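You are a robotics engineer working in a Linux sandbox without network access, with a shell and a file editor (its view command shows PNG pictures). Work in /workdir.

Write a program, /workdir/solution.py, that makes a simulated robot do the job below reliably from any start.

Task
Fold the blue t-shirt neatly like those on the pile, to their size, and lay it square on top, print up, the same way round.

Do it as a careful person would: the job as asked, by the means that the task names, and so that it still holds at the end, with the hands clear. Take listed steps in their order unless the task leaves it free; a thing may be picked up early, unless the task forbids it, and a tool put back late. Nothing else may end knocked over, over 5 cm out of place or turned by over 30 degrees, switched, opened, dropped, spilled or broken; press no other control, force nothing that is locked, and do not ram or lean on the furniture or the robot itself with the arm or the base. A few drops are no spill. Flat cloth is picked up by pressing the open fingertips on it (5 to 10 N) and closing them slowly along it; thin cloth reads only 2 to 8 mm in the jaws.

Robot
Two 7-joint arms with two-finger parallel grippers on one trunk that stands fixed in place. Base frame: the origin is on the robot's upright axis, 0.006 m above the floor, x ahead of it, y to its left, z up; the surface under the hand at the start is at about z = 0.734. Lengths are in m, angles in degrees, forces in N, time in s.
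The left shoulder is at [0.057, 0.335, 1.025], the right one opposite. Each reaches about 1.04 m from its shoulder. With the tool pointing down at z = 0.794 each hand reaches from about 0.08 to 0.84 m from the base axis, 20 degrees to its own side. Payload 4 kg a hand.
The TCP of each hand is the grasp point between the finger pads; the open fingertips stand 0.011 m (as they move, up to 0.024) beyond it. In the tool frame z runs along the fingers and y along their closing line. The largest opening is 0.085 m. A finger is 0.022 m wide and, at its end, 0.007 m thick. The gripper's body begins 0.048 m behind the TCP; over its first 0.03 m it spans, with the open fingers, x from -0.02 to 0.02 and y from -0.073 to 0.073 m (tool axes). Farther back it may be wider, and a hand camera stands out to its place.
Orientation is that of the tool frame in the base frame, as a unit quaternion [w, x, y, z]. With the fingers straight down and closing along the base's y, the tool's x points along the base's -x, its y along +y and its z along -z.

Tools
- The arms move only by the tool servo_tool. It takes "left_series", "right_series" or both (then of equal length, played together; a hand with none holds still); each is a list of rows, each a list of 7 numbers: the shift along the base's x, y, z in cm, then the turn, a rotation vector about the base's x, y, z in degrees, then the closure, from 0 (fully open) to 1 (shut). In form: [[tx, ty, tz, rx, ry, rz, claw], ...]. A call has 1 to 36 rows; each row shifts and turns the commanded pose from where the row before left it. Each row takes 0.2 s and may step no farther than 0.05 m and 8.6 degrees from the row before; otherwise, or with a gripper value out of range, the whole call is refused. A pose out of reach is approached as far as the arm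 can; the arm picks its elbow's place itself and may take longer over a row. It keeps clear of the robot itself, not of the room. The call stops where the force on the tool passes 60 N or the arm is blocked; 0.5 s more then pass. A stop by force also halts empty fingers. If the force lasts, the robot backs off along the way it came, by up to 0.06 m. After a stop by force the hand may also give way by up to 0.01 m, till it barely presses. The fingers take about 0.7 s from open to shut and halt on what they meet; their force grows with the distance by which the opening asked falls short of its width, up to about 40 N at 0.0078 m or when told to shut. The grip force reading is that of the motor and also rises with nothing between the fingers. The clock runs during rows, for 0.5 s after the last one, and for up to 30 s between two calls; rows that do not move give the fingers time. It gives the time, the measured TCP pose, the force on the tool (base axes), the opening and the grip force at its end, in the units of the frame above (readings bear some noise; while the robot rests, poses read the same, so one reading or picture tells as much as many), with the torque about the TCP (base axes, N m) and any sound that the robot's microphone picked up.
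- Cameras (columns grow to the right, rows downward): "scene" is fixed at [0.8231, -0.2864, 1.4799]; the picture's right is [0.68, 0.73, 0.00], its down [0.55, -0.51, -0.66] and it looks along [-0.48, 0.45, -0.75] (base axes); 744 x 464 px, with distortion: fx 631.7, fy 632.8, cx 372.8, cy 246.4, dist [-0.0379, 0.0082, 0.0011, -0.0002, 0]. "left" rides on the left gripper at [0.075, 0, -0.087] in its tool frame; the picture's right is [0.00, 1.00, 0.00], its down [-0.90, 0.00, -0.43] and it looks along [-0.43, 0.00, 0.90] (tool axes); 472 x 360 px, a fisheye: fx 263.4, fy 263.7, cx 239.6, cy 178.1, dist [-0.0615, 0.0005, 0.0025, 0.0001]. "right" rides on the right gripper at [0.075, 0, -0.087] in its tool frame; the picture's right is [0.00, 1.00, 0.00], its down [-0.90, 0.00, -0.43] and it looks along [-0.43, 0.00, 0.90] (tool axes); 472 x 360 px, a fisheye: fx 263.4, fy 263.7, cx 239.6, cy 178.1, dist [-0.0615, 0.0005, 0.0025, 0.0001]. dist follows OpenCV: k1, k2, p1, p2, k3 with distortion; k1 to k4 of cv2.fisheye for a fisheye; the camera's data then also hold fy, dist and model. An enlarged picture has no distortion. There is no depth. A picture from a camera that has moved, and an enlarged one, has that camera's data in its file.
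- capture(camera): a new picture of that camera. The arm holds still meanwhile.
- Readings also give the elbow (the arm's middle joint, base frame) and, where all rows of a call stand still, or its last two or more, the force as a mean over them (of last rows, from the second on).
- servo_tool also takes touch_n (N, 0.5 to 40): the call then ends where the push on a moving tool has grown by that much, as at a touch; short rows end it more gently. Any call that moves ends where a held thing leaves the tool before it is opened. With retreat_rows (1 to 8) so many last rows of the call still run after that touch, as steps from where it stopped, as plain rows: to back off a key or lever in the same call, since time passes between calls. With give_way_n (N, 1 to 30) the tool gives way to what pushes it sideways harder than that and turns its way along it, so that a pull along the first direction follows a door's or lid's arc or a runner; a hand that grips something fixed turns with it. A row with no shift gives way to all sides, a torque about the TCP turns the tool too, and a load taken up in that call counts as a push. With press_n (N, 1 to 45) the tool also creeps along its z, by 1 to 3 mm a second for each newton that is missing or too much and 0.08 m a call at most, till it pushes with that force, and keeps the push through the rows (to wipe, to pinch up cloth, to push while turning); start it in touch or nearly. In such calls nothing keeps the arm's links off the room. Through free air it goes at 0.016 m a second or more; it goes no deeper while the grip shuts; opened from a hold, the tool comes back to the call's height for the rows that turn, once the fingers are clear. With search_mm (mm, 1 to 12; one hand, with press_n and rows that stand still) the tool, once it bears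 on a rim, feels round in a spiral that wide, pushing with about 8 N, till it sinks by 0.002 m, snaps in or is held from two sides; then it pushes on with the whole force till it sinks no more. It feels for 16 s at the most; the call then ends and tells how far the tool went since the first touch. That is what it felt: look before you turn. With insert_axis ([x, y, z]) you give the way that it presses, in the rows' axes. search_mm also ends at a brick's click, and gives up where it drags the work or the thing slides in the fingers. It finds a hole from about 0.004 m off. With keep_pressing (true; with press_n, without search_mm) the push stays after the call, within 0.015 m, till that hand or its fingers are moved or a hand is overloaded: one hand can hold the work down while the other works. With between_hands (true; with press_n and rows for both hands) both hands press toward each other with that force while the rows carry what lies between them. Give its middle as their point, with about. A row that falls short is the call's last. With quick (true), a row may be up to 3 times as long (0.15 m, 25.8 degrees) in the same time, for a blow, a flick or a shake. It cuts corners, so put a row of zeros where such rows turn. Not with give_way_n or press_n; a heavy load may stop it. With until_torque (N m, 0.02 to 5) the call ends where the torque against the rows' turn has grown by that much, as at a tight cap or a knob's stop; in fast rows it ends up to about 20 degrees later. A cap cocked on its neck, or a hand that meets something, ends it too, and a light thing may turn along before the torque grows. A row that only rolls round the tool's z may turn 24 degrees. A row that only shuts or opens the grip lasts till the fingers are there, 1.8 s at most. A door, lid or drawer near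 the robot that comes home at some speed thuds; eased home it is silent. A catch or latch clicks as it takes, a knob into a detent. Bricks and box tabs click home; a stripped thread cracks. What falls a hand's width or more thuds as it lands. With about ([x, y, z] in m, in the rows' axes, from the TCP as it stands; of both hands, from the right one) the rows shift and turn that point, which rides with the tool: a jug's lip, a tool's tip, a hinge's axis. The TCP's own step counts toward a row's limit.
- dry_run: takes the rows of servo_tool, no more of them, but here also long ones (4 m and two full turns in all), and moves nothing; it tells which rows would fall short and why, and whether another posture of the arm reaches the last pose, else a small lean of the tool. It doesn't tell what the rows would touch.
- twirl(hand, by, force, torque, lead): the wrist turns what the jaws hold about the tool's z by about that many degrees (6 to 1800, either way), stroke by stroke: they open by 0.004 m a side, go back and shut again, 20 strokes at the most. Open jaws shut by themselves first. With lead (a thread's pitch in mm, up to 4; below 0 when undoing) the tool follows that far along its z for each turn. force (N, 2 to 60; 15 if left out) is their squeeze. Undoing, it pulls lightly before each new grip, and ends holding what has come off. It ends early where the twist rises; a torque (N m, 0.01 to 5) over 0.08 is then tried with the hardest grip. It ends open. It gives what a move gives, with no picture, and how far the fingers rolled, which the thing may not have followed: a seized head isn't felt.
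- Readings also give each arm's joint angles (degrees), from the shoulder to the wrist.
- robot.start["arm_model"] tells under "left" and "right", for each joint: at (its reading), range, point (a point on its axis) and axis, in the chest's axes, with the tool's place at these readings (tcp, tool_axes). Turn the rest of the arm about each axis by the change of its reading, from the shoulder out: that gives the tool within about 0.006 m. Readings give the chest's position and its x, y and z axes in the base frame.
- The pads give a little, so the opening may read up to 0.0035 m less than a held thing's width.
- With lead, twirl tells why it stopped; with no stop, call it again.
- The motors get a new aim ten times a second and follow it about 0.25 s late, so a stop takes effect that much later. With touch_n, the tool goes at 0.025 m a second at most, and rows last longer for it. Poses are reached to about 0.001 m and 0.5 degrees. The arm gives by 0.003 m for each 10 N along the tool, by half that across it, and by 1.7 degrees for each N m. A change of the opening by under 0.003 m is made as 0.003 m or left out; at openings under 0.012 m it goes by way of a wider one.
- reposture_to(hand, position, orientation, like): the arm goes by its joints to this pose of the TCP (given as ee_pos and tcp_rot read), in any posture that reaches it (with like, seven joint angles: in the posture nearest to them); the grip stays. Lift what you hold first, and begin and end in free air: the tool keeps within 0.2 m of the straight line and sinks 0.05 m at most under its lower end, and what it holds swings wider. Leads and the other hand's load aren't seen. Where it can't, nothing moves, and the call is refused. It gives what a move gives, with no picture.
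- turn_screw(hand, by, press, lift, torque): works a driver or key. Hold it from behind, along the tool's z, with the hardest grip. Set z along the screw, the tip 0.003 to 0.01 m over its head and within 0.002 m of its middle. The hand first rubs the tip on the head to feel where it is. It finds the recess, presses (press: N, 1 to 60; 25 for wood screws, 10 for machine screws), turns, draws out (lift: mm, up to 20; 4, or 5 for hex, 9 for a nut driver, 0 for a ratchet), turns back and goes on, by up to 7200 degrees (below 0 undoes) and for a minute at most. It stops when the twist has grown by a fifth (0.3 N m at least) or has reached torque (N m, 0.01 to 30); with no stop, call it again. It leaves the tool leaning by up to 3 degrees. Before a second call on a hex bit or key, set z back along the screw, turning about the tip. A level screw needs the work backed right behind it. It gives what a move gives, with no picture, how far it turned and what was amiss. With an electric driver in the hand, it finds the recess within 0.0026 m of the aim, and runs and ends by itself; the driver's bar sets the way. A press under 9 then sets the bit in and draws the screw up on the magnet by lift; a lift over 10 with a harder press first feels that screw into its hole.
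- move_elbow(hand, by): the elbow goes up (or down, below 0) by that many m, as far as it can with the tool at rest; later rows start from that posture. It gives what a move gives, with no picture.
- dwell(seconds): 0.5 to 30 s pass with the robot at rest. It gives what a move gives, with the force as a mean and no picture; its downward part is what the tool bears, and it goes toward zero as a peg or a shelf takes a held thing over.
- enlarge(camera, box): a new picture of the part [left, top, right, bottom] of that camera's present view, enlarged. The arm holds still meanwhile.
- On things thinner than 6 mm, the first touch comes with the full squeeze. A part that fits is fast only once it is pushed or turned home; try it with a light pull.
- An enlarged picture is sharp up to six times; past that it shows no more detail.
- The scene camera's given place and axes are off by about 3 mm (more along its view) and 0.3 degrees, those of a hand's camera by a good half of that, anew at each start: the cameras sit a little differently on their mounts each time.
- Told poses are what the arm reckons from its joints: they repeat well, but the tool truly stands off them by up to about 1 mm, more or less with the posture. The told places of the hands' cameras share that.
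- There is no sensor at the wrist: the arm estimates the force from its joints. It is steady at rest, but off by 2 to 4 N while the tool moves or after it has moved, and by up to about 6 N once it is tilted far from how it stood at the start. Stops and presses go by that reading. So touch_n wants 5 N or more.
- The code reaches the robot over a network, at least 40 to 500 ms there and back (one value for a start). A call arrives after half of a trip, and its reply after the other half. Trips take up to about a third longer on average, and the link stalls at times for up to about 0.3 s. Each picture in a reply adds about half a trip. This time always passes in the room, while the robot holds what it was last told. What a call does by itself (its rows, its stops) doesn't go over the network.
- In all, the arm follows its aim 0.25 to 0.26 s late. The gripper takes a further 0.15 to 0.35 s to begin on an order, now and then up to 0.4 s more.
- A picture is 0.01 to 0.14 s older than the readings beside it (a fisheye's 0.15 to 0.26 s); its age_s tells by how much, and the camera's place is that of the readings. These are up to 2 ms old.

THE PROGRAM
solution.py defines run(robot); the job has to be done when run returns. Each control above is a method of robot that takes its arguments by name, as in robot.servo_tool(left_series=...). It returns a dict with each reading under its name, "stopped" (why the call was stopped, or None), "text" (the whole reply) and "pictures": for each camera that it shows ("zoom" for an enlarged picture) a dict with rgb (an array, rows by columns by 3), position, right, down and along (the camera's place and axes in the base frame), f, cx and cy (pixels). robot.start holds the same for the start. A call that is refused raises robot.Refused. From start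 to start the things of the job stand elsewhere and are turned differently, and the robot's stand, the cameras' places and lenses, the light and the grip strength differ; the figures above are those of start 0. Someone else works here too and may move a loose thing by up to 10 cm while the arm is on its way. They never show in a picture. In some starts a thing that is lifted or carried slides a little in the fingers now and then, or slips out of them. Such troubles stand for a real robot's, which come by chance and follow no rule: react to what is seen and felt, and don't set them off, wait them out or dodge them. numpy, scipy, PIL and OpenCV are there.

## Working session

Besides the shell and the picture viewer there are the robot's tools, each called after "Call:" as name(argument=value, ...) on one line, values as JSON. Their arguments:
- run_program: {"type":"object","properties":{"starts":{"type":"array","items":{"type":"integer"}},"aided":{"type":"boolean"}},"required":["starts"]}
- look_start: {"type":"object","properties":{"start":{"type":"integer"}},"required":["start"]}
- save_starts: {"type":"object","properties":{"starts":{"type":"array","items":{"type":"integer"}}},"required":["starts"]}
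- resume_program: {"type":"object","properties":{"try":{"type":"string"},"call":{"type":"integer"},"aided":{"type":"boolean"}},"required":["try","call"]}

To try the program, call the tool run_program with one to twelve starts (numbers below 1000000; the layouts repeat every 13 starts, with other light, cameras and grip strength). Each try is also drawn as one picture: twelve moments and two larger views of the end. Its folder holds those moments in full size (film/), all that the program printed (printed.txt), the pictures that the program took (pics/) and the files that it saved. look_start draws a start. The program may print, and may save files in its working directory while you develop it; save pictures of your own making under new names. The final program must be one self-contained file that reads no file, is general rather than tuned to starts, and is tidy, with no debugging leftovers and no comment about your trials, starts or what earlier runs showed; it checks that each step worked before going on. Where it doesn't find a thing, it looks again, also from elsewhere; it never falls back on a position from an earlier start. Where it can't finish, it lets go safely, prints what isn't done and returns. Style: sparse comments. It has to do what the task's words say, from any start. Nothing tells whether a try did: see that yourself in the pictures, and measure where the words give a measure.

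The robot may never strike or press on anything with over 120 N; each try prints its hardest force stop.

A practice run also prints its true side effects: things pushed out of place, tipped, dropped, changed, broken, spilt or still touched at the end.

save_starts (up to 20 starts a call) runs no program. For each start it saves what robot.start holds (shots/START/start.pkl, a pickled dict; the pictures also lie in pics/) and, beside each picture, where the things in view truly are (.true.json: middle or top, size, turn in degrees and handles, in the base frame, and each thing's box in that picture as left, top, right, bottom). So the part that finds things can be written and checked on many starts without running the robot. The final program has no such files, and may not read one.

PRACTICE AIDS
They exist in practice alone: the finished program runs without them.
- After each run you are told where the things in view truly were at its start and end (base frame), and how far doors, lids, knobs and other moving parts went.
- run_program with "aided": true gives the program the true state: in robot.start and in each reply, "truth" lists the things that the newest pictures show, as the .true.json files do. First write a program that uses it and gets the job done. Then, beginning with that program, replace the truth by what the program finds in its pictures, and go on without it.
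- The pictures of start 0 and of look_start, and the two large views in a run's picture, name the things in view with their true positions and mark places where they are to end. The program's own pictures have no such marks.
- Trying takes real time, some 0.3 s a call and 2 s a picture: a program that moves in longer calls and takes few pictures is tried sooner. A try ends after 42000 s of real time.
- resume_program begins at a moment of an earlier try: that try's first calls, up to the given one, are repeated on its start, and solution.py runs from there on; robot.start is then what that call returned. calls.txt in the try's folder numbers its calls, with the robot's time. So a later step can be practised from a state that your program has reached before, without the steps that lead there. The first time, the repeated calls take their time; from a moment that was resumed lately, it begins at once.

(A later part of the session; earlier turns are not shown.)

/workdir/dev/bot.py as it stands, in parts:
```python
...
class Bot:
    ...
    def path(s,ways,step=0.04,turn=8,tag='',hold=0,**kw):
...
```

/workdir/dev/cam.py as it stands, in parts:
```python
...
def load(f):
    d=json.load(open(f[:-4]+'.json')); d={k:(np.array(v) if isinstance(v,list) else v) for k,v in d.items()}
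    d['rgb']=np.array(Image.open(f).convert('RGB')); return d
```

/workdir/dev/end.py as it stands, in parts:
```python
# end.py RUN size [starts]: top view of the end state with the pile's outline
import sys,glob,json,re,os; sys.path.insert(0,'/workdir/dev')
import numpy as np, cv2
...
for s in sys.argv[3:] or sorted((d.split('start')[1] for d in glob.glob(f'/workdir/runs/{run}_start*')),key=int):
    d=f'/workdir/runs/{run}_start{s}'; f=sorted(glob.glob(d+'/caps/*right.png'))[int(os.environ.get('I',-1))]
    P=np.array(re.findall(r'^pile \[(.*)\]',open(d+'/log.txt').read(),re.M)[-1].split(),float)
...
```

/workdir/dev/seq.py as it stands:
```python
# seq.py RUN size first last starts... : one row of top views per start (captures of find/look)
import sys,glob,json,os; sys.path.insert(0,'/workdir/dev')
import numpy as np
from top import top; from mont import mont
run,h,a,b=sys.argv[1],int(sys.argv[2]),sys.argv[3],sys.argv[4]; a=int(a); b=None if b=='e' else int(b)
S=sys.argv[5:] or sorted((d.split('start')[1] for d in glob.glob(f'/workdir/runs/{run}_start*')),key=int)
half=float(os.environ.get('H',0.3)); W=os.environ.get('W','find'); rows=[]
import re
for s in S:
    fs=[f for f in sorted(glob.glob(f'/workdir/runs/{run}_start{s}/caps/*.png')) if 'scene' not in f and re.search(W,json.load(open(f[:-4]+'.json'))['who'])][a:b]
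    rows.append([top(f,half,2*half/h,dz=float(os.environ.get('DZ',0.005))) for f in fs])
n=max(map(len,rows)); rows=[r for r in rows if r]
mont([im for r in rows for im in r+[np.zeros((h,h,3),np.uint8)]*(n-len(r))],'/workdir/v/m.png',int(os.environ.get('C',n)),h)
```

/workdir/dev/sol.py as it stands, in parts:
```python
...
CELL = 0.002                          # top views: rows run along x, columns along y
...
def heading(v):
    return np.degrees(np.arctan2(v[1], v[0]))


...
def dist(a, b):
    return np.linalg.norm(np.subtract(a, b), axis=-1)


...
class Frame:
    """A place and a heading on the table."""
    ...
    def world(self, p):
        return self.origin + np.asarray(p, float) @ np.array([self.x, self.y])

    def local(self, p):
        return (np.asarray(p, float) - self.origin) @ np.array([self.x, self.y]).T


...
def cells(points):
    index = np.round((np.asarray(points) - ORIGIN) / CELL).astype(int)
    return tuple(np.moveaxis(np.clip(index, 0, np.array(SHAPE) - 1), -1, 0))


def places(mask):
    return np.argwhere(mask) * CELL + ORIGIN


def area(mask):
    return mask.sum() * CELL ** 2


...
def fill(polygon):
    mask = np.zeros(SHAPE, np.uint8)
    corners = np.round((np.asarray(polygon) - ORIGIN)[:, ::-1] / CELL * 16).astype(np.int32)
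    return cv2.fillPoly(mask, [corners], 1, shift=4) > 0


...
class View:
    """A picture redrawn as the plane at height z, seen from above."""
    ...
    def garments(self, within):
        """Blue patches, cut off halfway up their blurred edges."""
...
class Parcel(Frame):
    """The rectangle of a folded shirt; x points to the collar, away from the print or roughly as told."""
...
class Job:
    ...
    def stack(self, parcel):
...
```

View /workdir/v/m.png

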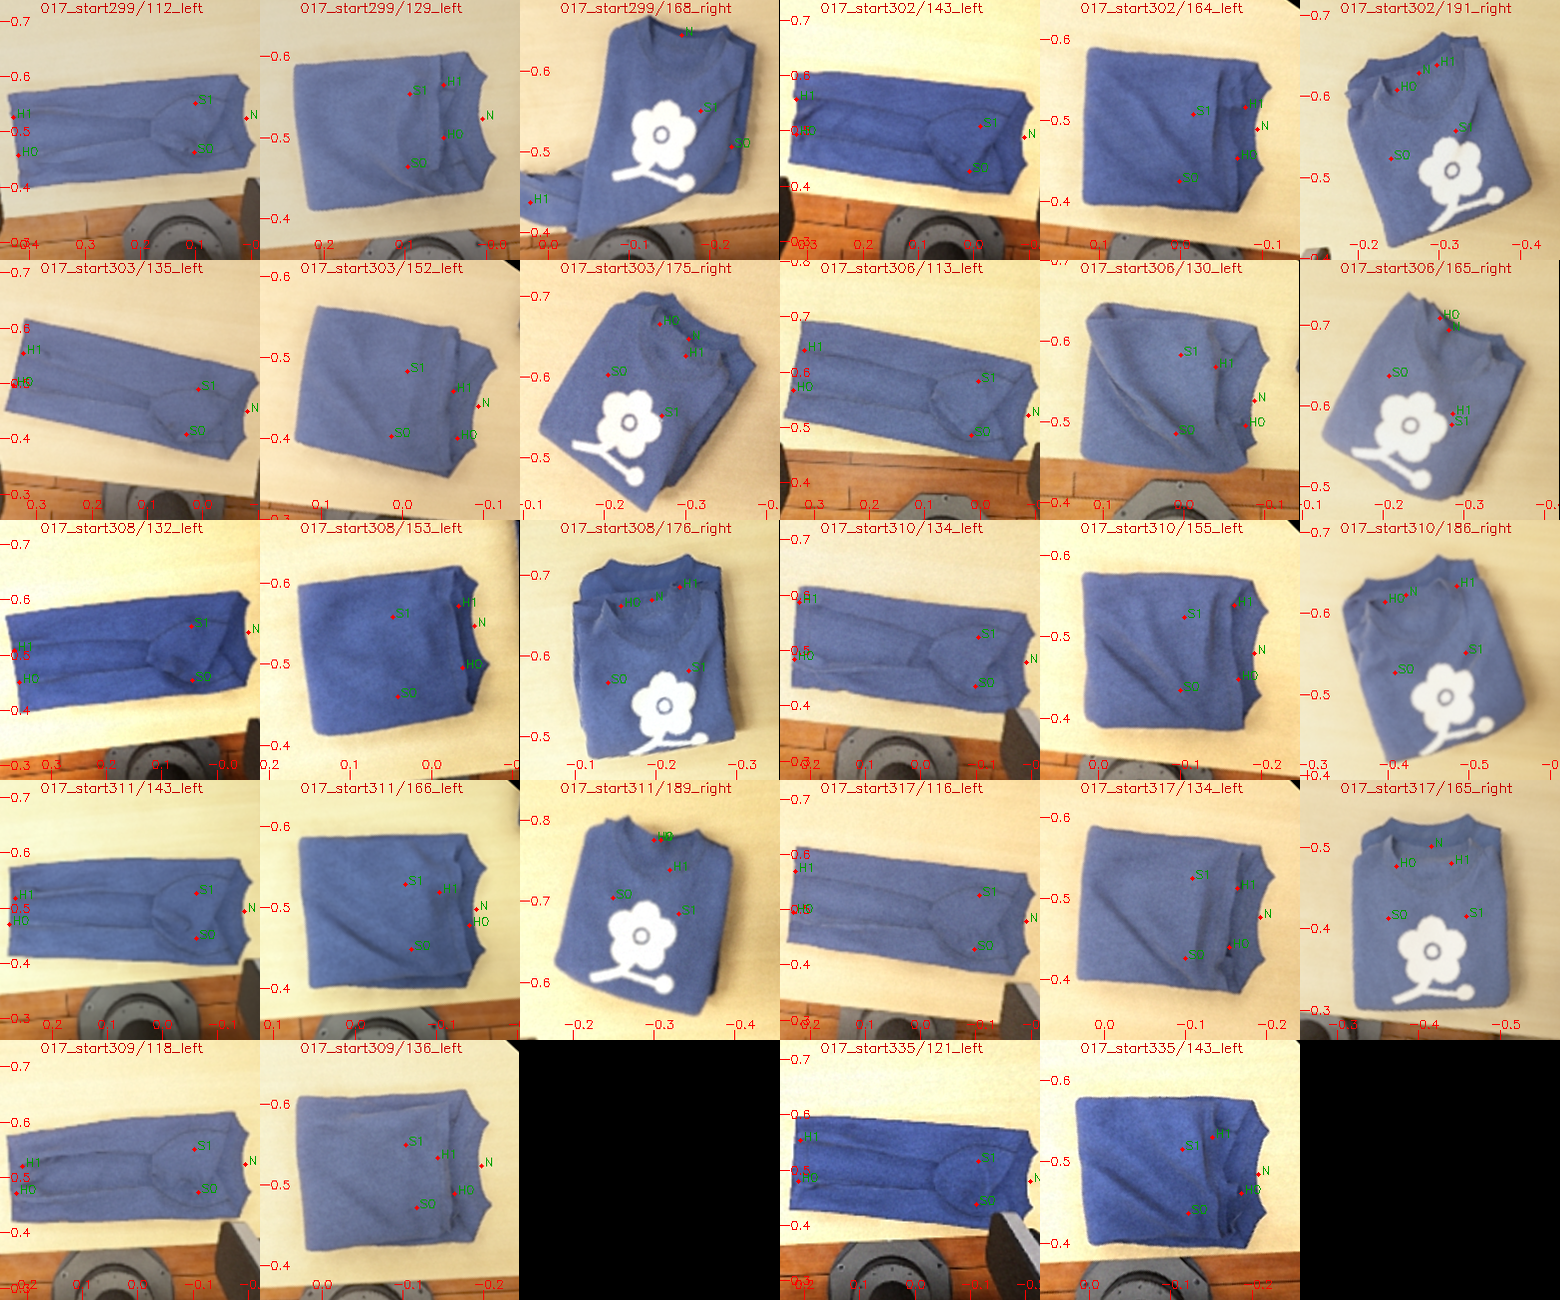

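```bash
cd /workdir && for d in runs/017_*; do echo $d $(grep "^pile" $d/log.txt | tail -n 2); done; awk '/^parcel/{p=1} p' runs/017_start335/log.txt | grep -v "close_on\|^pinch" | cut -c1-210; echo; tail -n 14 runs/017_start309/log.txt | grep "^#\|^pinch" | cut -c1-250;  grep "^#\|^spread\|^shirt" runs/017_start307/log.txt | tail -n 4 | cut -c1-300; grep "^#" runs/017_start309/log.txt | tail -n 4 | cut -c1-300
```

```text
runs/017_start299 pile [ 0.038 0.557 -0.161 -6.574 0.226 0.184] pile [ 0.038 0.558 -0.162 -6.345 0.227 0.184]
runs/017_start302 pile [ 0.037 0.565 -0.296 21.244 0.223 0.182] pile [ 0.037 0.565 -0.296 21.287 0.223 0.182]
runs/017_start303 pile [ 0.036 0.579 -0.264 -26.394 0.225 0.184] pile [ 0.036 0.579 -0.264 -26.344 0.225 0.184]
runs/017_start306 pile [ 0.037 0.612 -0.262 -23.853 0.227 0.185] pile [ 0.037 0.611 -0.262 -23.924 0.227 0.185]
runs/017_start307 pile [ 0.04 0.516 -0.235 10.731 0.224 0.183] pile [ 0.037 0.516 -0.235 10.156 0.225 0.183]
runs/017_start308 pile [ 0.036 0.613 -0.199 6.531 0.226 0.184] pile [ 0.036 0.613 -0.199 6.552 0.225 0.183]
runs/017_start309 pile [ 0.037 0.641 -0.681 28.151 0.223 0.183] pile [ 0.037 0.641 -0.68 28.241 0.223 0.183]
runs/017_start310 pile [ 0.037 0.559 -0.452 19.08 0.223 0.182] pile [ 0.037 0.56 -0.452 19.192 0.223 0.182]
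runs/017_start311 pile [ 0.037 0.688 -0.301 -3.846 0.224 0.183] pile [ 0.037 0.688 -0.301 -3.71 0.224 0.183]
runs/017_start317 pile [ 0.037 0.418 -0.421 3.171 0.226 0.184] pile [ 0.037 0.418 -0.421 2.838 0.226 0.184]
runs/017_start322 pile [ 0.04 0.643 -0.68 28.126 0.225 0.185] pile [ 0.036 0.642 -0.68 28.005 0.227 0.187]
runs/017_start335 pile [ 0.036 0.64 -0.681 28.332 0.225 0.185] pile [ 0.036 0.64 -0.681 28.304 0.225 0.185]
parcel [-0.006 -0.001] -5.4 [0.239 0.185 0.898]
#144 stack/step_aside/travel t=326.6 real=4138 L[0.55  0.549 1.251] F[2 1 1] w84.8 g0 q43,41 R[ 0.55 -0.35  1.25] F[ 2  0 -2] w85.2 g0 q10,12 e-0.34 
#145 stack/locate_pile/look/travel t=329.2 real=4140 L[0.55 0.55 1.25] F[1 1 1] w84.8 g0 q43,42 R[ 0.594 -0.653  1.058] F[ 0 -2  0] w85.2 g0 q22,9 e-0.42 
#146 stack/locate_pile/look t=330.3 real=4141 e-0.42 
#147 cap right stack/locate_pile/look/view ([[0.461, -0.187, 0.75], [0.53, -0.151, 0.744], [0.436, -0.121, 0.751], [0.515, -0.114, 0.747]], [0.484, -0.208, 0.736], 0.29)
pile [ 0.036  0.64  -0.681 28.304  0.225  0.185]
#148 stack/park/travel t=333.6 real=4144 L[0.49  0.081 1.27 ] F[1 2 1] w84.8 g0 q22,-32 R[ 0.5   -0.251  1.27 ] F[ 0  0 -1] w85.2 g0 q3,-13 e-0.33 
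stack 0.12 200 
 left 171(4,5) 171(4,7) 170(13,1) 171(10,-3) 172(8,-7) 172(7,-11) 152(4,-16) 136(0,-33) 128(11,-61) 123(14,-56) 118(17,-52) 113(23,-48) 109(27,-46) 106(30,-44) 102(36,-42) 98(41,-42) 
 right 180(-0,4) 180(-0,5) 180(-0,7) 180(-4,5) 180(-5,4) 180(-5,3) 159(-5,-1) 139(-2,-1) 119(-1,-0) 119(0,0) 119(-4,-2) 119(-7,-4) 119(-9,-5) 119(-8,-5) 119(-1,-4) 119(5,-3)
#149 stack/pinch/travel t=338.4 real=4149 L[ 0.409 -0.191  0.856] F[-2  1  0] w68.0 g0 q11,-47 R[ 0.559 -0.194  0.999] F[ 0  0 -1] w68.4 g0 q3,-11 e-0.28 
#150 stack/pinch t=340.0 real=4150 R[ 0.559 -0.195  0.998] F[0 0 0] w68.4 g0 q3,-10 e-0.29 
#154 stack/pinch t=347.2 real=4352 L[ 0.412 -0.156  0.765] F[1 1 6] w6.8 g22 q14,-50 e-0.29 
#158 stack/follow t=360.7 real=5016 L[ 0.408 -0.564  1.01 ] F[ 1 -2  0] w6.4 g20 q-14,-0 R[ 0.479 -0.711  1.023] F[ 0 -2 -1] w4.4 g34 q23,-10 e-0.47 
#159 stack/follow t=364.3 real=5215 L[ 0.578 -0.475  0.807] F[1 0 0] w6.4 g20 q2,12 R[ 0.662 -0.615  0.81 ] F[-2 -4  5] w4.8 g34 q25,-32 e-0.44 
#160 stack/release t=367.2 real=5338 L[ 0.635 -0.443  0.811] F[2 1 1] w27.2 g0 q4,15 R[ 0.719 -0.582  0.807] F[ 1 -1 -1] w27.6 g0 q23,-36 e-0.43 
#161 stack/release t=369.6 real=5339 L[ 0.634 -0.444  0.935] F[2 1 1] w30.4 g0 q9,15 R[ 0.716 -0.583  0.947] F[ 1  0 -1] w30.8 g0 q22,-35 e-0.43 
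#162 stack/park/travel t=373.5 real=5344 L[0.491 0.078 1.269] F[0 1 2] w84.8 g0 q29,-30 R[ 0.5   -0.251  1.27 ] F[ 0  0 -1] w85.2 g0 q7,-12 e-0.33 
#163 stack/step_aside/travel t=376.5 real=5346 L[0.55  0.548 1.251] F[0 1 1] w84.8 g0 q49,43 R[ 0.499 -0.251  1.269] F[-1  1 -1] w85.2 g0 q7,-13 e-0.33 
#164 stack/look/travel t=379.1 real=5348 L[0.549 0.55  1.25 ] F[0 1 1] w84.8 g0 q49,43 R[ 0.593 -0.651  1.082] F[ 0  0 -2] w85.2 g0 q24,9 e-0.42 
#165 stack/look t=380.2 real=5349 e-0.42 
#166 cap right stack/look/view ([[0.671, -0.53, 0.749], [0.644, -0.578, 0.785], [0.586, -0.518, 0.754], [0.597, -0.592, 0.778]], [0.653, -0.54, 0.754], 0.22)
#167 stack/slide/pinch/travel t=383.2 real=5353 L[0.549 0.55  1.25 ] F[2 1 1] w84.8 g0 q49,43 R[ 0.626 -0.659  0.934] F[ 2 -1 -2] w54.8 g0 q10,59 e-0.54 
#171 stack/slide/pinch/seize t=391.9 real=5547 R[ 0.621 -0.646  0.834] F[ 0 -2 -1] w26.0 g0 q-45,52 e-0.59 
#175 stack/slide/pinch/seize t=398.1 real=5728 R[ 0.621 -0.646  0.834] F[ 0 -2  0] w26.0 g0 q-43,52 e-0.59 
Traceback (most recent call last):
  File "solution.py", line 968, in run
    try: experiment(job,robot.num,robot)
         ~~~~~~~~~~^^^^^^^^^^^^^^^^^^^^^
  File "solution.py", line 960, in experiment
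    job.stack(P)
    ~~~~~~~~~^^^
  File "solution.py", line 942, in stack
    self.slide(goal, [0, -parcel.width / 2], pile.origin - goal.origin)
    ~~~~~~~~~~^^^^^^^^^^^^^^^^^^^^^^^^^^^^^^^^^^^^^^^^^^^^^^^^^^^^^^^^^
  File "solution.py", line 918, in slide
    self.rig.pinch(steps, 0.35, 0.006)
    ~~~~~~~~~~~~~~^^^^^^^^^^^^^^^^^^^^
  File "solution.py", line 642, in pinch
    self.seize(first, closure, wanted)
    ~~~~~~~~~~^^^^^^^^^^^^^^^^^^^^^^^^
  File "solution.py", line 632, in seize
    self.check(steps)
    ~~~~~~~~~~^^^^^^^
  File "solution.py", line 602, in check
    raise Failure("the cloth is not in the fingers")
<run_path>.Failure: the cloth is not in the fingers

#55 flatten/spread_by_side/spread/pinch/seize/close_on t=149.9 real=1628 R[0.46  0.011 0.774] F[ 0  0 10] w3.7 g35 q-20,68 e-0.20 
#56 flatten/spread_by_side/spread/follow t=153.2 real=1727 L[0.37  0.354 1.263] F[-1 -4  0] w3.7 g9 q-10,97 R[0.355 0.031 1.331] F[-2  3 -1] w3.7 g39 q-22,35 e-0.27 
#57 flatten/spread_by_side/spread/shake t=157.2 real=1824 L[0.369 0.354 1.263] F[ 1 -4  2] w3.7 g8 q-8,97 R[0.358 0.032 1.335] F[-2  3  0] w3.7 g40 q-23,35 e-0.27 
#58 flatten/spread_by_side/spread/follow t=159.2 real=1869 L[0.189 0.361 1.202] F[ 0 -5  1] w3.7 g8 q-3,108 R[0.181 0.038 1.28 ] F[0 4 0] w3.7 g40 q-32,6 e-0.29  right hand out of reach, approached as far as the arm can: row 5 (row 5: the arm would meet the robot's body; short by 0.012 m and 0.0 deg
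#158 stack/look t=378.5 real=4952 e-0.41 
#159 cap right stack/look/view ([[0.65, -0.527, 0.753], [0.641, -0.564, 0.764], [0.589, -0.529, 0.756], [0.605, -0.597, 0.791]], [0.674, -0.539, 0.757], 0.24)
#160 stack/slide/pinch/travel t=381.4 real=4955 L[0.55  0.55  1.249] F[ 0  1 -1] w85.3 g0 q44,42 R[ 0.622 -0.662  0.939] F[0 0 0] w55.5 g0 q14,50 e-0.55 
#161 stack/slide/pinch/seize/close_on t=382.9 real=4956 R[ 0.622 -0.663  0.865] F[0 0 0] w55.5 g0 q14,47 e-0.58  right hand out of reach, approached as far as the arm can: row 2 (row 2: joint 4 at its end (1 is at the shoulder); short by 0.022 m and 2.0 degrees)
```

View /workdir/runs/017_start335/film.png

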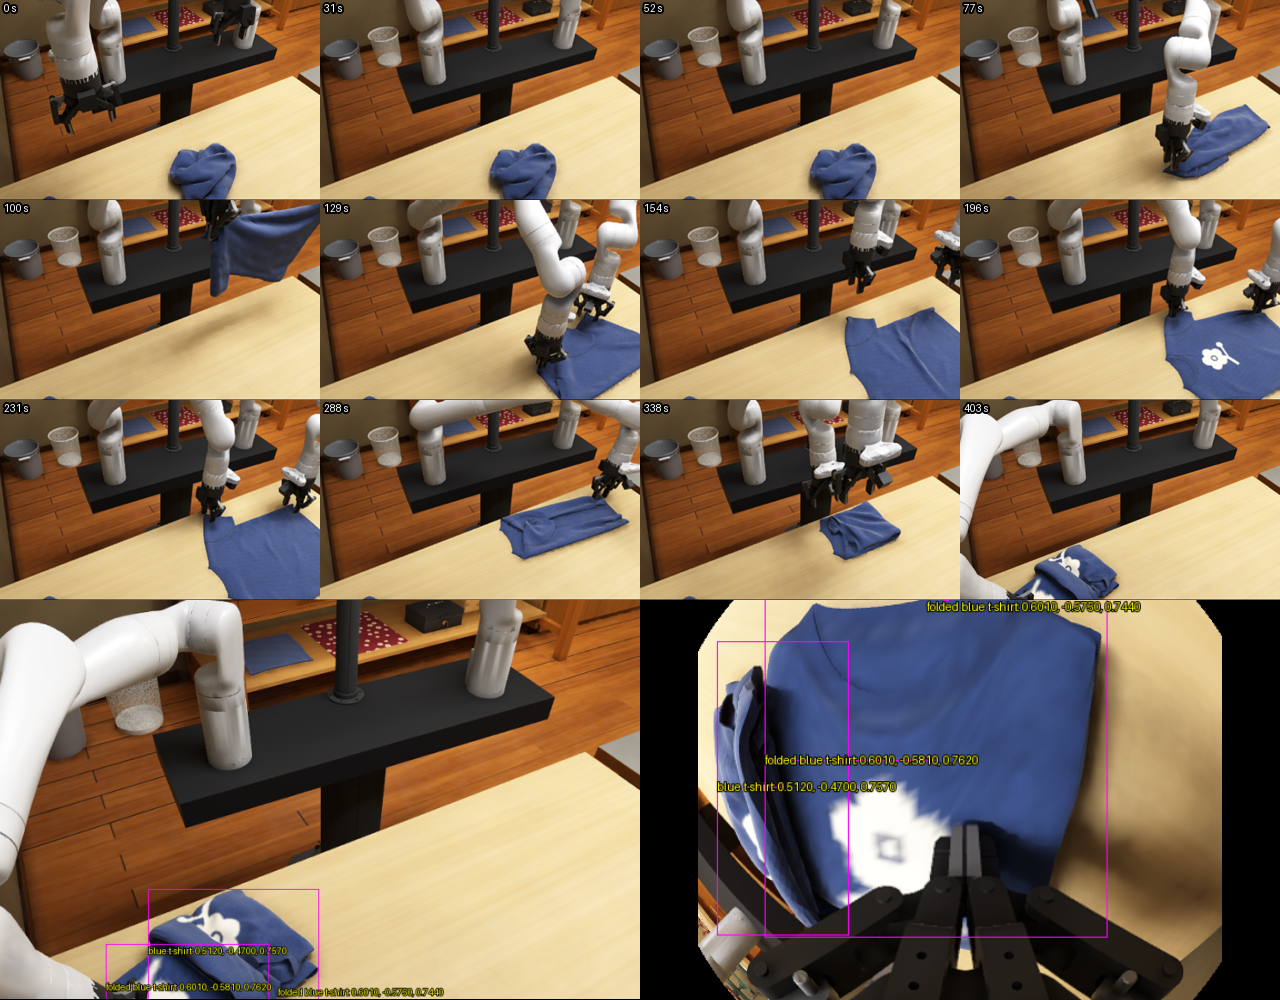

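```bash
cd /workdir && python3 - <<'EOF'
import glob,json
for s in (335,309):
    f=sorted(glob.glob(f'runs/017_start{s}/caps/*right.json'))[-1]
    print(f,[(t['centre'],t['yaw']) for t in json.loads(json.load(open(f))['truth']) if 'yaw' in t])
EOF
for d in runs/017_*; do echo ${d: -3} $(grep -h "^crease\|^strip" $d/log.txt | cut -c1-100) $(grep -c "^shirt" $d/log.txt); done; W='flatten|fold' C=6 H=0.28 python3 dev/seq.py 017 280 -3 e 303 311 335 322
```

```text
runs/017_start335/caps/166_right.json [([0.647, -0.681, 0.765], -70.0), ([0.649, -0.673, 0.744], -65.0)]
runs/017_start309/caps/159_right.json [([0.647, -0.682, 0.77], -70.0), ([0.649, -0.674, 0.749], -65.0)]
299 crease [-0.009 -0.015 3.185 -0.071 -0.096] strip 0.0 0.433 [ 0.102 -0.072] [ 0.093 -0.083] [ 0.082 -0.092] 6
302 crease [-0.011 -0.017 5.808 -0.074 -0.107] strip -0.003 0.431 [ 0.099 -0.071] [ 0.091 -0.097] [ 0.078 -0.113] 6
303 crease [-0.004 0.007 1.063 -0.096 -0.101] strip 0.001 0.443 [ 0.089 -0.084] [ 0.066 -0.107] [ 0.046 -0.128] 6
306 crease [-0.003 0. 0.768 -0.089 -0.091] strip -0.004 0.44 [ 0.099 -0.086] [ 0.076 -0.115] [ 0.05 -0.139] 6
307 3
308 crease [-0.002 0.002 2.177 -0.091 -0.097] strip -0.002 0.435 [ 0.093 -0.085] [ 0.088 -0.094] [ 0.079 -0.101] 6
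309 crease [-0.005 -0.006 2.865 -0.083 -0.099] strip -0.008 0.43 [ 0.089 -0.078] [ 0.097 -0.089] [ 0.092 -0.101] 6
310 crease [-0.003 -0.017 3.439 -0.068 -0.099] strip -0.008 0.428 [ 0.114 -0.072] [ 0.096 -0.089] [ 0.088 -0.102] 6
311 crease [-0.007 -0.009 2.126 -0.084 -0.096] strip -0.008 0.437 [ 0.1 -0.068] [ 0.092 -0.096] [ 0.073 -0.122] 6
317 crease [-0.006 -0.012 2.745 -0.076 -0.098] strip -0.009 0.432 [ 0.104 -0.072] [ 0.094 -0.09 ] [ 0.086 -0.103] 6
322 crease [-0.002 -0.003 2.71 -0.089 -0.107] 6
335 crease [-0.003 -0.002 1.845 -0.081 -0.099] strip -0.002 0.444 [ 0.102 -0.071] [ 0.08 -0.104] [ 0.057 -0.118] 6
```

View /workdir/v/m.png

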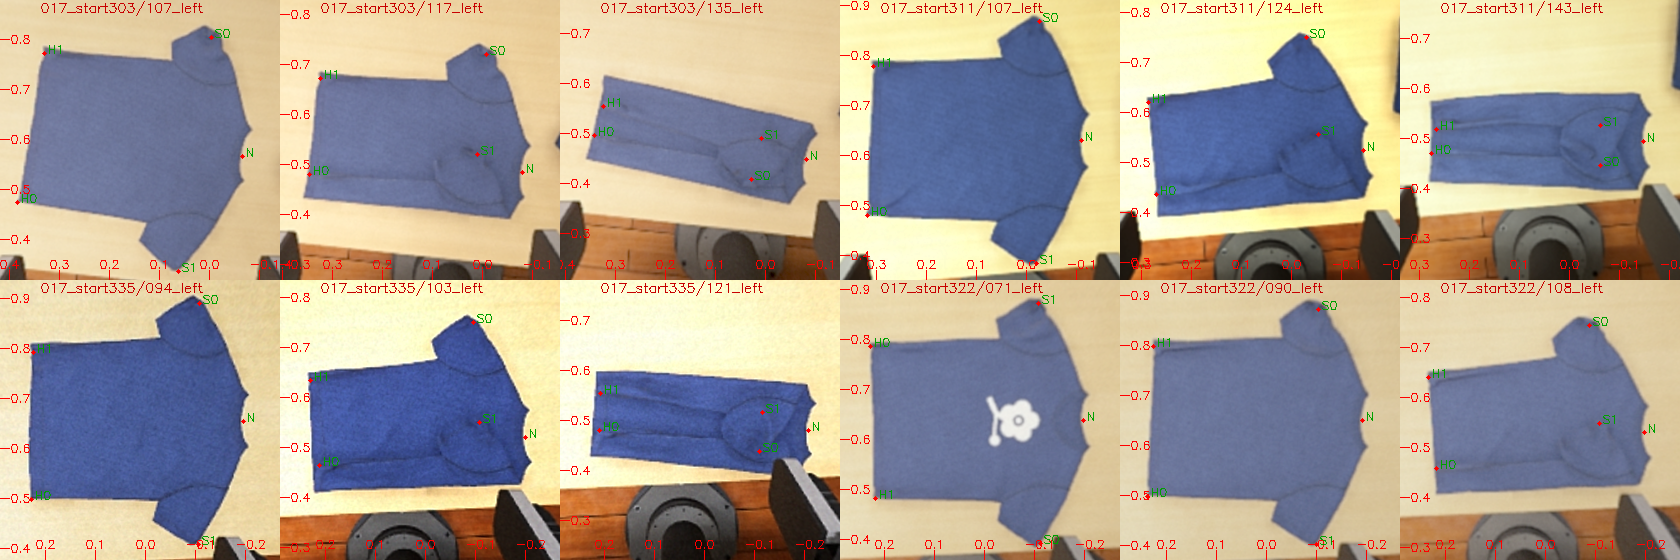

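```bash
cd /workdir && for d in runs/017_*; do echo ${d: -3} $(grep -h "work/follow\|stack/follow" $d/log.txt | sed 's/.*L\[[^]]*\] F\(\[[^]]*\]\).*R\[[^]]*\] F\(\[[^]]*\]\).*/\1\2 |/'); done; python3 - <<'EOF'
import sys,glob,json,re; sys.path.insert(0,'dev')
import numpy as np
from sol import *
from cam import load
np.set_printoptions(precision=3,suppress=True,linewidth=200)
for d in sorted(glob.glob('runs/01[67]_*')):
    fs=sorted(glob.glob(d+'/caps/*left.png')); who=[json.load(open(f[:-4]+'.json'))['who'] for f in fs]
    f=[f for f,w in zip(fs,who) if w.startswith('look')]
    if not f: continue
    p=load(f[0]); t=[t for t in json.loads(p['truth']) if 'neck' in t][0]
    v=View(p,p['z']+0.012); g=min(v.garments(fill([[0.2,-0.6],[1,-0.6],[1,0.7],[0.2,0.7]])),key=lambda g:dist(places(g).mean(0),t['centre'][:2]))
    P=Parcel(g,-95); H=P.local(np.array(t['own_corners'])[:2,:2]); N=P.local(t['neck'][:2]); r=P.local(P.rim)
    k=np.polyfit(*r[(r[:,0]<-0.08)&(abs(r[:,1])<0.075)][:,::-1].T,1)
    print(d[-3:],'L %.3f'%P.length,'delta',P.length/2-H[:,0],'Hy',H[:,1],'N',np.array([P.length/2-N[0],N[1]]),'fold len near/far',P.length/2-np.polyval(k,[-0.07,0.07]))
EOF
```

```text
299 [0 0 1][ 0 -1 2] | [ 2 -1 0][1 0 3] | [0 0 2][1 1 4] | [ 0 -1 0][1 0 1] | [ 0 -2 0][-1 -1 5] |
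302 [-1 -1 1][0 2 3] | [1 0 2][0 0 2] | [-1 -1 2][ 1 -1 2] | [-1 -1 -1][0 1 2] | [-2 -2 4][-2 0 6] |
303 [1 1 0][ 1 0 -1] | [-2 0 2][0 1 2] | [ 0 -2 3][2 2 2] | [-1 0 0][0 0 0] | [-2 0 6][-3 1 8] |
306 [-2 0 0][0 0 0] | [ 2 -1 2][-2 -1 2] | [-1 0 -1][ 0 -1 0] | [1 0 1][ 0 -1 0] | [-1 0 8][-1 -2 0] |
307
308 [1 0 1][ 2 -1 3] | [ 1 1 -2][-2 -1 0] | [1 1 0][ 0 -1 2] | [ 1 2 -2][ 0 -1 1] | [-2 0 2][-2 -2 8] |
309 [ 0 0 -1][-1 -1 2] | [ 0 0 -2][ 2 -1 1] | [1 0 1][0 1 1] | [-1 0 -1][ 0 -1 -2] | [ 0 0 -1][-1 -1 2] |
310 [0 1 0][1 2 0] | [2 1 0][1 4 1] | [0 0 0][0 2 9] | [ 1 0 -3][ 1 2 -1] | [-1 0 2][-1 2 5] |
311 [ 1 1 -1][-2 0 -1] | [-1 1 0][-1 2 0] | [0 2 2][-2 1 1] | [ 0 1 -3][ 0 0 -2] | [-1 0 4][-2 0 5] |
317 [ 2 -1 0][0 1 2] | [ 0 -1 2][ 1 -1 1] | [2 2 3][0 1 2] | [0 0 0][2 1 0] | [0 0 5][-3 1 8] |
322 [1 1 0][ 0 -1 0] |
335 [-1 -1 -1][ 0 -3 0] | [2 2 1][2 1 2] | [0 0 2][1 1 3] | [ 1 -2 0][ 0 -2 -1] | [1 0 0][-2 -4 5] |
286 L 0.224 delta [0.01  0.024] Hy [-0.019  0.031] N [ 0.01  -0.005] fold len near/far [0.216 0.221]
287 L 0.229 delta [0.028 0.029] Hy [-0.041  0.024] N [0.011 0.001] fold len near/far [0.229 0.225]
289 L 0.225 delta [0.009 0.022] Hy [-0.042  0.015] N [ 0.012 -0.001] fold len near/far [0.218 0.226]
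290 L 0.218 delta [0.017 0.02 ] Hy [-0.026  0.014] N [0.01  0.004] fold len near/far [0.215 0.218]
291 L 0.230 delta [0.034 0.037] Hy [-0.049  0.016] N [ 0.01 -0.  ] fold len near/far [0.229 0.226]
292 L 0.230 delta [0.028 0.03 ] Hy [-0.039  0.023] N [0.014 0.001] fold len near/far [0.226 0.23 ]
293 L 0.224 delta [0.009 0.04 ] Hy [-0.027  0.047] N [ 0.011 -0.011] fold len near/far [0.213 0.222]
294 L 0.217 delta [0.01 0.02] Hy [-0.028  0.041] N [ 0.013 -0.001] fold len near/far [0.213 0.216]
295 L 0.223 delta [0.017 0.016] Hy [-0.035  0.053] N [ 0.012 -0.   ] fold len near/far [0.217 0.222]
296 L 0.229 delta [0.019 0.029] Hy [-0.055  0.018] N [0.013 0.005] fold len near/far [0.225 0.227]
297 L 0.232 delta [0.06  0.043] Hy [-0.027  0.042] N [ 0.01  -0.004] fold len near/far [0.232 0.228]
298 L 0.229 delta [0.027 0.023] Hy [-0.04   0.031] N [0.011 0.006] fold len near/far [0.226 0.228]
299 L 0.242 delta [0.061 0.054] Hy [-0.016  0.049] N [0.011 0.002] fold len near/far [0.238 0.241]
302 L 0.229 delta [0.035 0.029] Hy [-0.029  0.035] N [0.013 0.009] fold len near/far [0.224 0.229]
303 L 0.234 delta [0.028 0.045] Hy [-0.041  0.015] N [0.011 0.004] fold len near/far [0.228 0.235]
306 L 0.230 delta [0.019 0.063] Hy [-0.034  0.035] N [ 0.011 -0.001] fold len near/far [0.219 0.225]
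308 L 0.227 delta [0.032 0.028] Hy [-0.033  0.044] N [0.011 0.016] fold len near/far [0.226 0.225]
309 L 0.239 delta [0.045 0.064] Hy [-0.034  0.011] N [ 0.01  -0.001] fold len near/far [0.234 0.239]
310 L 0.229 delta [0.032 0.04 ] Hy [-0.032  0.059] N [ 0.013 -0.   ] fold len near/far [0.22  0.226]
311 L 0.231 delta [0.019 0.056] Hy [-0.018  0.022] N [0.011 0.001] fold len near/far [0.218 0.23 ]
317 L 0.236 delta [0.045 0.043] Hy [-0.037  0.035] N [0.012 0.003] fold len near/far [0.232 0.236]
335 L 0.239 delta [0.031 0.068] Hy [-0.026  0.043] N [ 0.01  -0.002] fold len near/far [0.222 0.238]
```

```bash
cd /workdir && cat > dev/t8.py <<'EOF'
import sys,glob,json,re; sys.path.insert(0,'/workdir/dev')
import numpy as np
from sol import *
from cam import load
np.set_printoptions(precision=3,suppress=True,linewidth=200)
def patch(mask,frame,half):
    g=np.arange(-half,half+1e-9,CELL); return mask[cells(frame.world(np.stack(np.meshgrid(g,g,indexing='ij'),-1)))].astype(np.float32)
for d in sorted(glob.glob('runs/%s_*'%sys.argv[1])):
    fs=sorted(glob.glob(d+'/caps/*right.png')); who=[json.load(open(f[:-4]+'.json'))['who'] for f in fs]
    if 'locate_pile' in who[-1] or 'stack' in who[-1]: continue
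    a=load([f for f,w in zip(fs,who) if 'locate_pile' in w][-1]); b=load(fs[-1])
    T=[t for t in json.loads(a['truth']) if 'yaw' in t][0]; t=[t for t in json.loads(b['truth']) if 'neck' in t][0]; c=T['centre'][:2]
    box=fill(c+np.array([[-1,-1],[1,-1],[1,1],[-1,1]])*0.25)
    get=lambda p,dz:min(View(p,p['z']+dz).garments(box),key=lambda g:dist(places(g).mean(0),c))
    P=Parcel(get(a,0.025)); Q=Parcel(get(b,0.05),P.angle); Pm=Parcel(get(a,0.04)).motif; Qm=Parcel(get(b,0.066),P.angle).motif
    o=(abs(P.local(Q.rim))-[P.length/2,P.width/2]).max(0)
    F=Frame(c,T['yaw']+90); C=F.local(np.array(t['corners'])[:,:2]); C=C[np.argsort(heading(C.T))]
    m=places(Pm).mean(0); tpl=patch(Pm,Frame(m,P.angle),0.08); best=(0,0,np.zeros(2))
    for ang in range(-24,25):
        s=cv2.matchTemplate(patch(Qm,Frame(m,P.angle+ang),0.14),tpl,cv2.TM_CCORR_NORMED)
        if s.max()>best[0]: best=(s.max(),ang,Frame([0,0],ang).world(np.array(np.unravel_index(s.argmax(),s.shape))*CELL-0.06))
    print(d[-3:],'over',o,'motif',P.local(m),'%.4f %.2f'%(area(Pm),area(Qm)/area(Pm)),'fit %.2f %d'%best[:2],best[2],'| N',F.local(t['neck'][:2]),'corners',(1000*C).round().astype(int).tolist(),'h %.3f'%(t['top_z']-T['foot_top_z'][1]))
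EOF
python3 dev/t8.py '01[467]'; cat runs/01[67]*/log.txt | grep "^spread\|^draw_out\|^work" | awk '{print $1, int($2)}' | sort -k1,1 -k2,2nr | awk 'n[$1]++<6' | tr '\n' ';'
```

```text
273 over [0.012 0.01 ] motif [-0.042  0.001] 0.0063 0.00 fit 0.00 0 [0. 0.] | N [ 0.041 -0.05 ] corners [[-73, -95], [91, -86], [89, 89], [-121, 71]] h 0.075
277 over [0.008 0.02 ] motif [-0.042  0.   ] 0.0062 0.96 fit 0.96 -4 [0.001 0.012] | N [0.096 0.012] corners [[-101, -77], [98, -89], [118, 88], [-87, 111]] h 0.041
278 over [0.007 0.012] motif [-0.041  0.001] 0.0063 0.00 fit 0.00 0 [0. 0.] | N [ 0.073 -0.004] corners [[-119, -70], [84, -89], [93, 81], [-106, 97]] h 0.036
279 over [0.005 0.019] motif [-0.041  0.001] 0.0062 0.00 fit 0.00 0 [0. 0.] | N [ 0.03  -0.063] corners [[-89, -97], [87, -103], [108, 99], [-110, 76]] h 0.077
281 over [0.004 0.003] motif [-0.041  0.001] 0.0062 0.93 fit 0.95 3 [-0.001 -0.018] | N [ 0.091 -0.01 ] corners [[-91, -89], [106, -90], [97, 72], [-106, 76]] h 0.043
282 over [0.017 0.007] motif [-0.04   0.001] 0.0058 0.75 fit 0.83 2 [-0.006 -0.014] | N [ 0.068 -0.028] corners [[-69, -92], [105, -90], [130, 77], [-91, 83]] h 0.070
284 over [0.026 0.105] motif [-0.041  0.   ] 0.0063 0.85 fit 0.91 -3 [0.016 0.001] | N [0.114 0.001] corners [[92, -82], [122, 51], [-71, 196], [-147, 114]] h 0.035
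285 over [0.03  0.022] motif [-0.042  0.001] 0.0063 0.32 fit 0.44 -20 [-0.014 -0.039] | N [ 0.104 -0.072] corners [[-46, -108], [136, -80], [120, 91], [-69, 54]] h 0.073
286 over [0.01  0.011] motif [-0.041  0.   ] 0.0059 0.00 fit 0.00 0 [0. 0.] | N [ 0.086 -0.007] corners [[-94, -75], [97, -86], [120, 74], [-90, 99]] h 0.040
287 over [0.003 0.018] motif [-0.041  0.001] 0.0060 0.00 fit 0.00 0 [0. 0.] | N [0.087 0.001] corners [[-109, -70], [87, -85], [109, 87], [-85, 106]] h 0.038
289 over [0.006 0.016] motif [-0.04  0.  ] 0.0060 0.00 fit 0.00 0 [0. 0.] | N [ 0.02  -0.078] corners [[-79, -98], [97, -82], [106, 92], [-92, 84]] h 0.069
290 over [0.011 0.039] motif [-0.04   0.001] 0.0056 0.00 fit 0.00 0 [0. 0.] | N [ 0.022 -0.08 ] corners [[-45, -128], [89, -74], [82, 72], [-122, 37]] h 0.066
291 over [0.004 0.016] motif [-0.041  0.   ] 0.0061 0.00 fit 0.00 0 [0. 0.] | N [ 0.075 -0.017] corners [[-100, -84], [96, -86], [117, 77], [-87, 106]] h 0.041
292 over [0.001 0.025] motif [-0.04  0.  ] 0.0058 0.00 fit 0.00 0 [0. 0.] | N [0.096 0.003] corners [[-103, -75], [84, -87], [114, 85], [-85, 112]] h 0.034
293 over [0.003 0.019] motif [-0.041  0.001] 0.0062 0.00 fit 0.00 0 [0. 0.] | N [ 0.028 -0.082] corners [[-74, -102], [90, -82], [117, 75], [-98, 63]] h 0.068
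294 over [0.007 0.021] motif [-0.042  0.001] 0.0067 0.07 fit 0.27 -24 [-0.055  0.024] | N [ 0.027 -0.081] corners [[-78, -101], [108, -83], [106, 87], [-101, 78]] h 0.057
295 over [0.007 0.013] motif [-0.042  0.   ] 0.0062 0.00 fit 0.00 0 [0. 0.] | N [ 0.087 -0.002] corners [[-86, -83], [109, -86], [115, 80], [-95, 100]] h 0.038
296 over [0.009 0.03 ] motif [-0.041  0.002] 0.0060 0.82 fit 0.86 -8 [ 0.01 -0.03] | N [ 0.099 -0.036] corners [[-95, -91], [90, -119], [123, 77], [-73, 90]] h 0.044
297 over [0.027 0.011] motif [-0.041  0.   ] 0.0058 1.01 fit 0.95 4 [ 0.032 -0.002] | N [0.122 0.015] corners [[-75, -92], [121, -81], [113, 85], [-77, 94]] h 0.040
298 over [0.005 0.013] motif [-0.041  0.001] 0.0062 0.95 fit 0.95 -4 [ 0.006 -0.   ] | N [ 0.103 -0.001] corners [[-93, -86], [96, -85], [114, 78], [-88, 101]] h 0.038
299 over [0.07  0.113] motif [-0.042  0.001] 0.0060 0.00 fit 0.00 0 [0. 0.] | N [0.085 0.008] corners [[77, -71], [107, 49], [-163, 225], [-187, 114]] h 0.036
302 over [0.012 0.018] motif [-0.04  0.  ] 0.0061 0.00 fit 0.00 0 [0. 0.] | N [ 0.069 -0.005] corners [[-119, -78], [66, -88], [78, 93], [-117, 108]] h 0.035
303 over [0.024 0.023] motif [-0.042  0.   ] 0.0062 0.88 fit 0.92 -5 [-0.015  0.013] | N [ 0.077 -0.001] corners [[-136, -54], [45, -87], [87, 85], [-111, 111]] h 0.037
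306 over [0.006 0.018] motif [-0.043  0.001] 0.0065 0.00 fit 0.00 0 [0. 0.] | N [0.084 0.015] corners [[-106, -64], [75, -75], [107, 82], [-99, 108]] h 0.046
308 over [0.019 0.014] motif [-0.041  0.001] 0.0061 0.00 fit 0.00 0 [0. 0.] | N [0.053 0.001] corners [[-128, -84], [70, -84], [65, 94], [-134, 94]] h 0.033
310 over [0.014 0.009] motif [-0.041  0.001] 0.0061 0.00 fit 0.00 0 [0. 0.] | N [0.068 0.008] corners [[-115, -78], [60, -88], [90, 84], [-119, 99]] h 0.039
311 over [0.013 0.029] motif [-0.041  0.001] 0.0064 0.00 fit 0.00 0 [0. 0.] | N [ 0.087 -0.001] corners [[-125, -64], [75, -88], [96, 90], [-81, 113]] h 0.031
317 over [0.009 0.015] motif [-0.041  0.001] 0.0060 0.00 fit 0.00 0 [0. 0.] | N [0.083 0.002] corners [[-116, -81], [78, -72], [78, 92], [-117, 105]] h 0.030
draw_out 14;draw_out 12;draw_out 12;draw_out 11;draw_out 11;draw_out 10;spread 195;spread 191;spread 190;spread 139;spread 107;spread 106;work 81;work 81;work 49;work 35;work 34;work 33;
```

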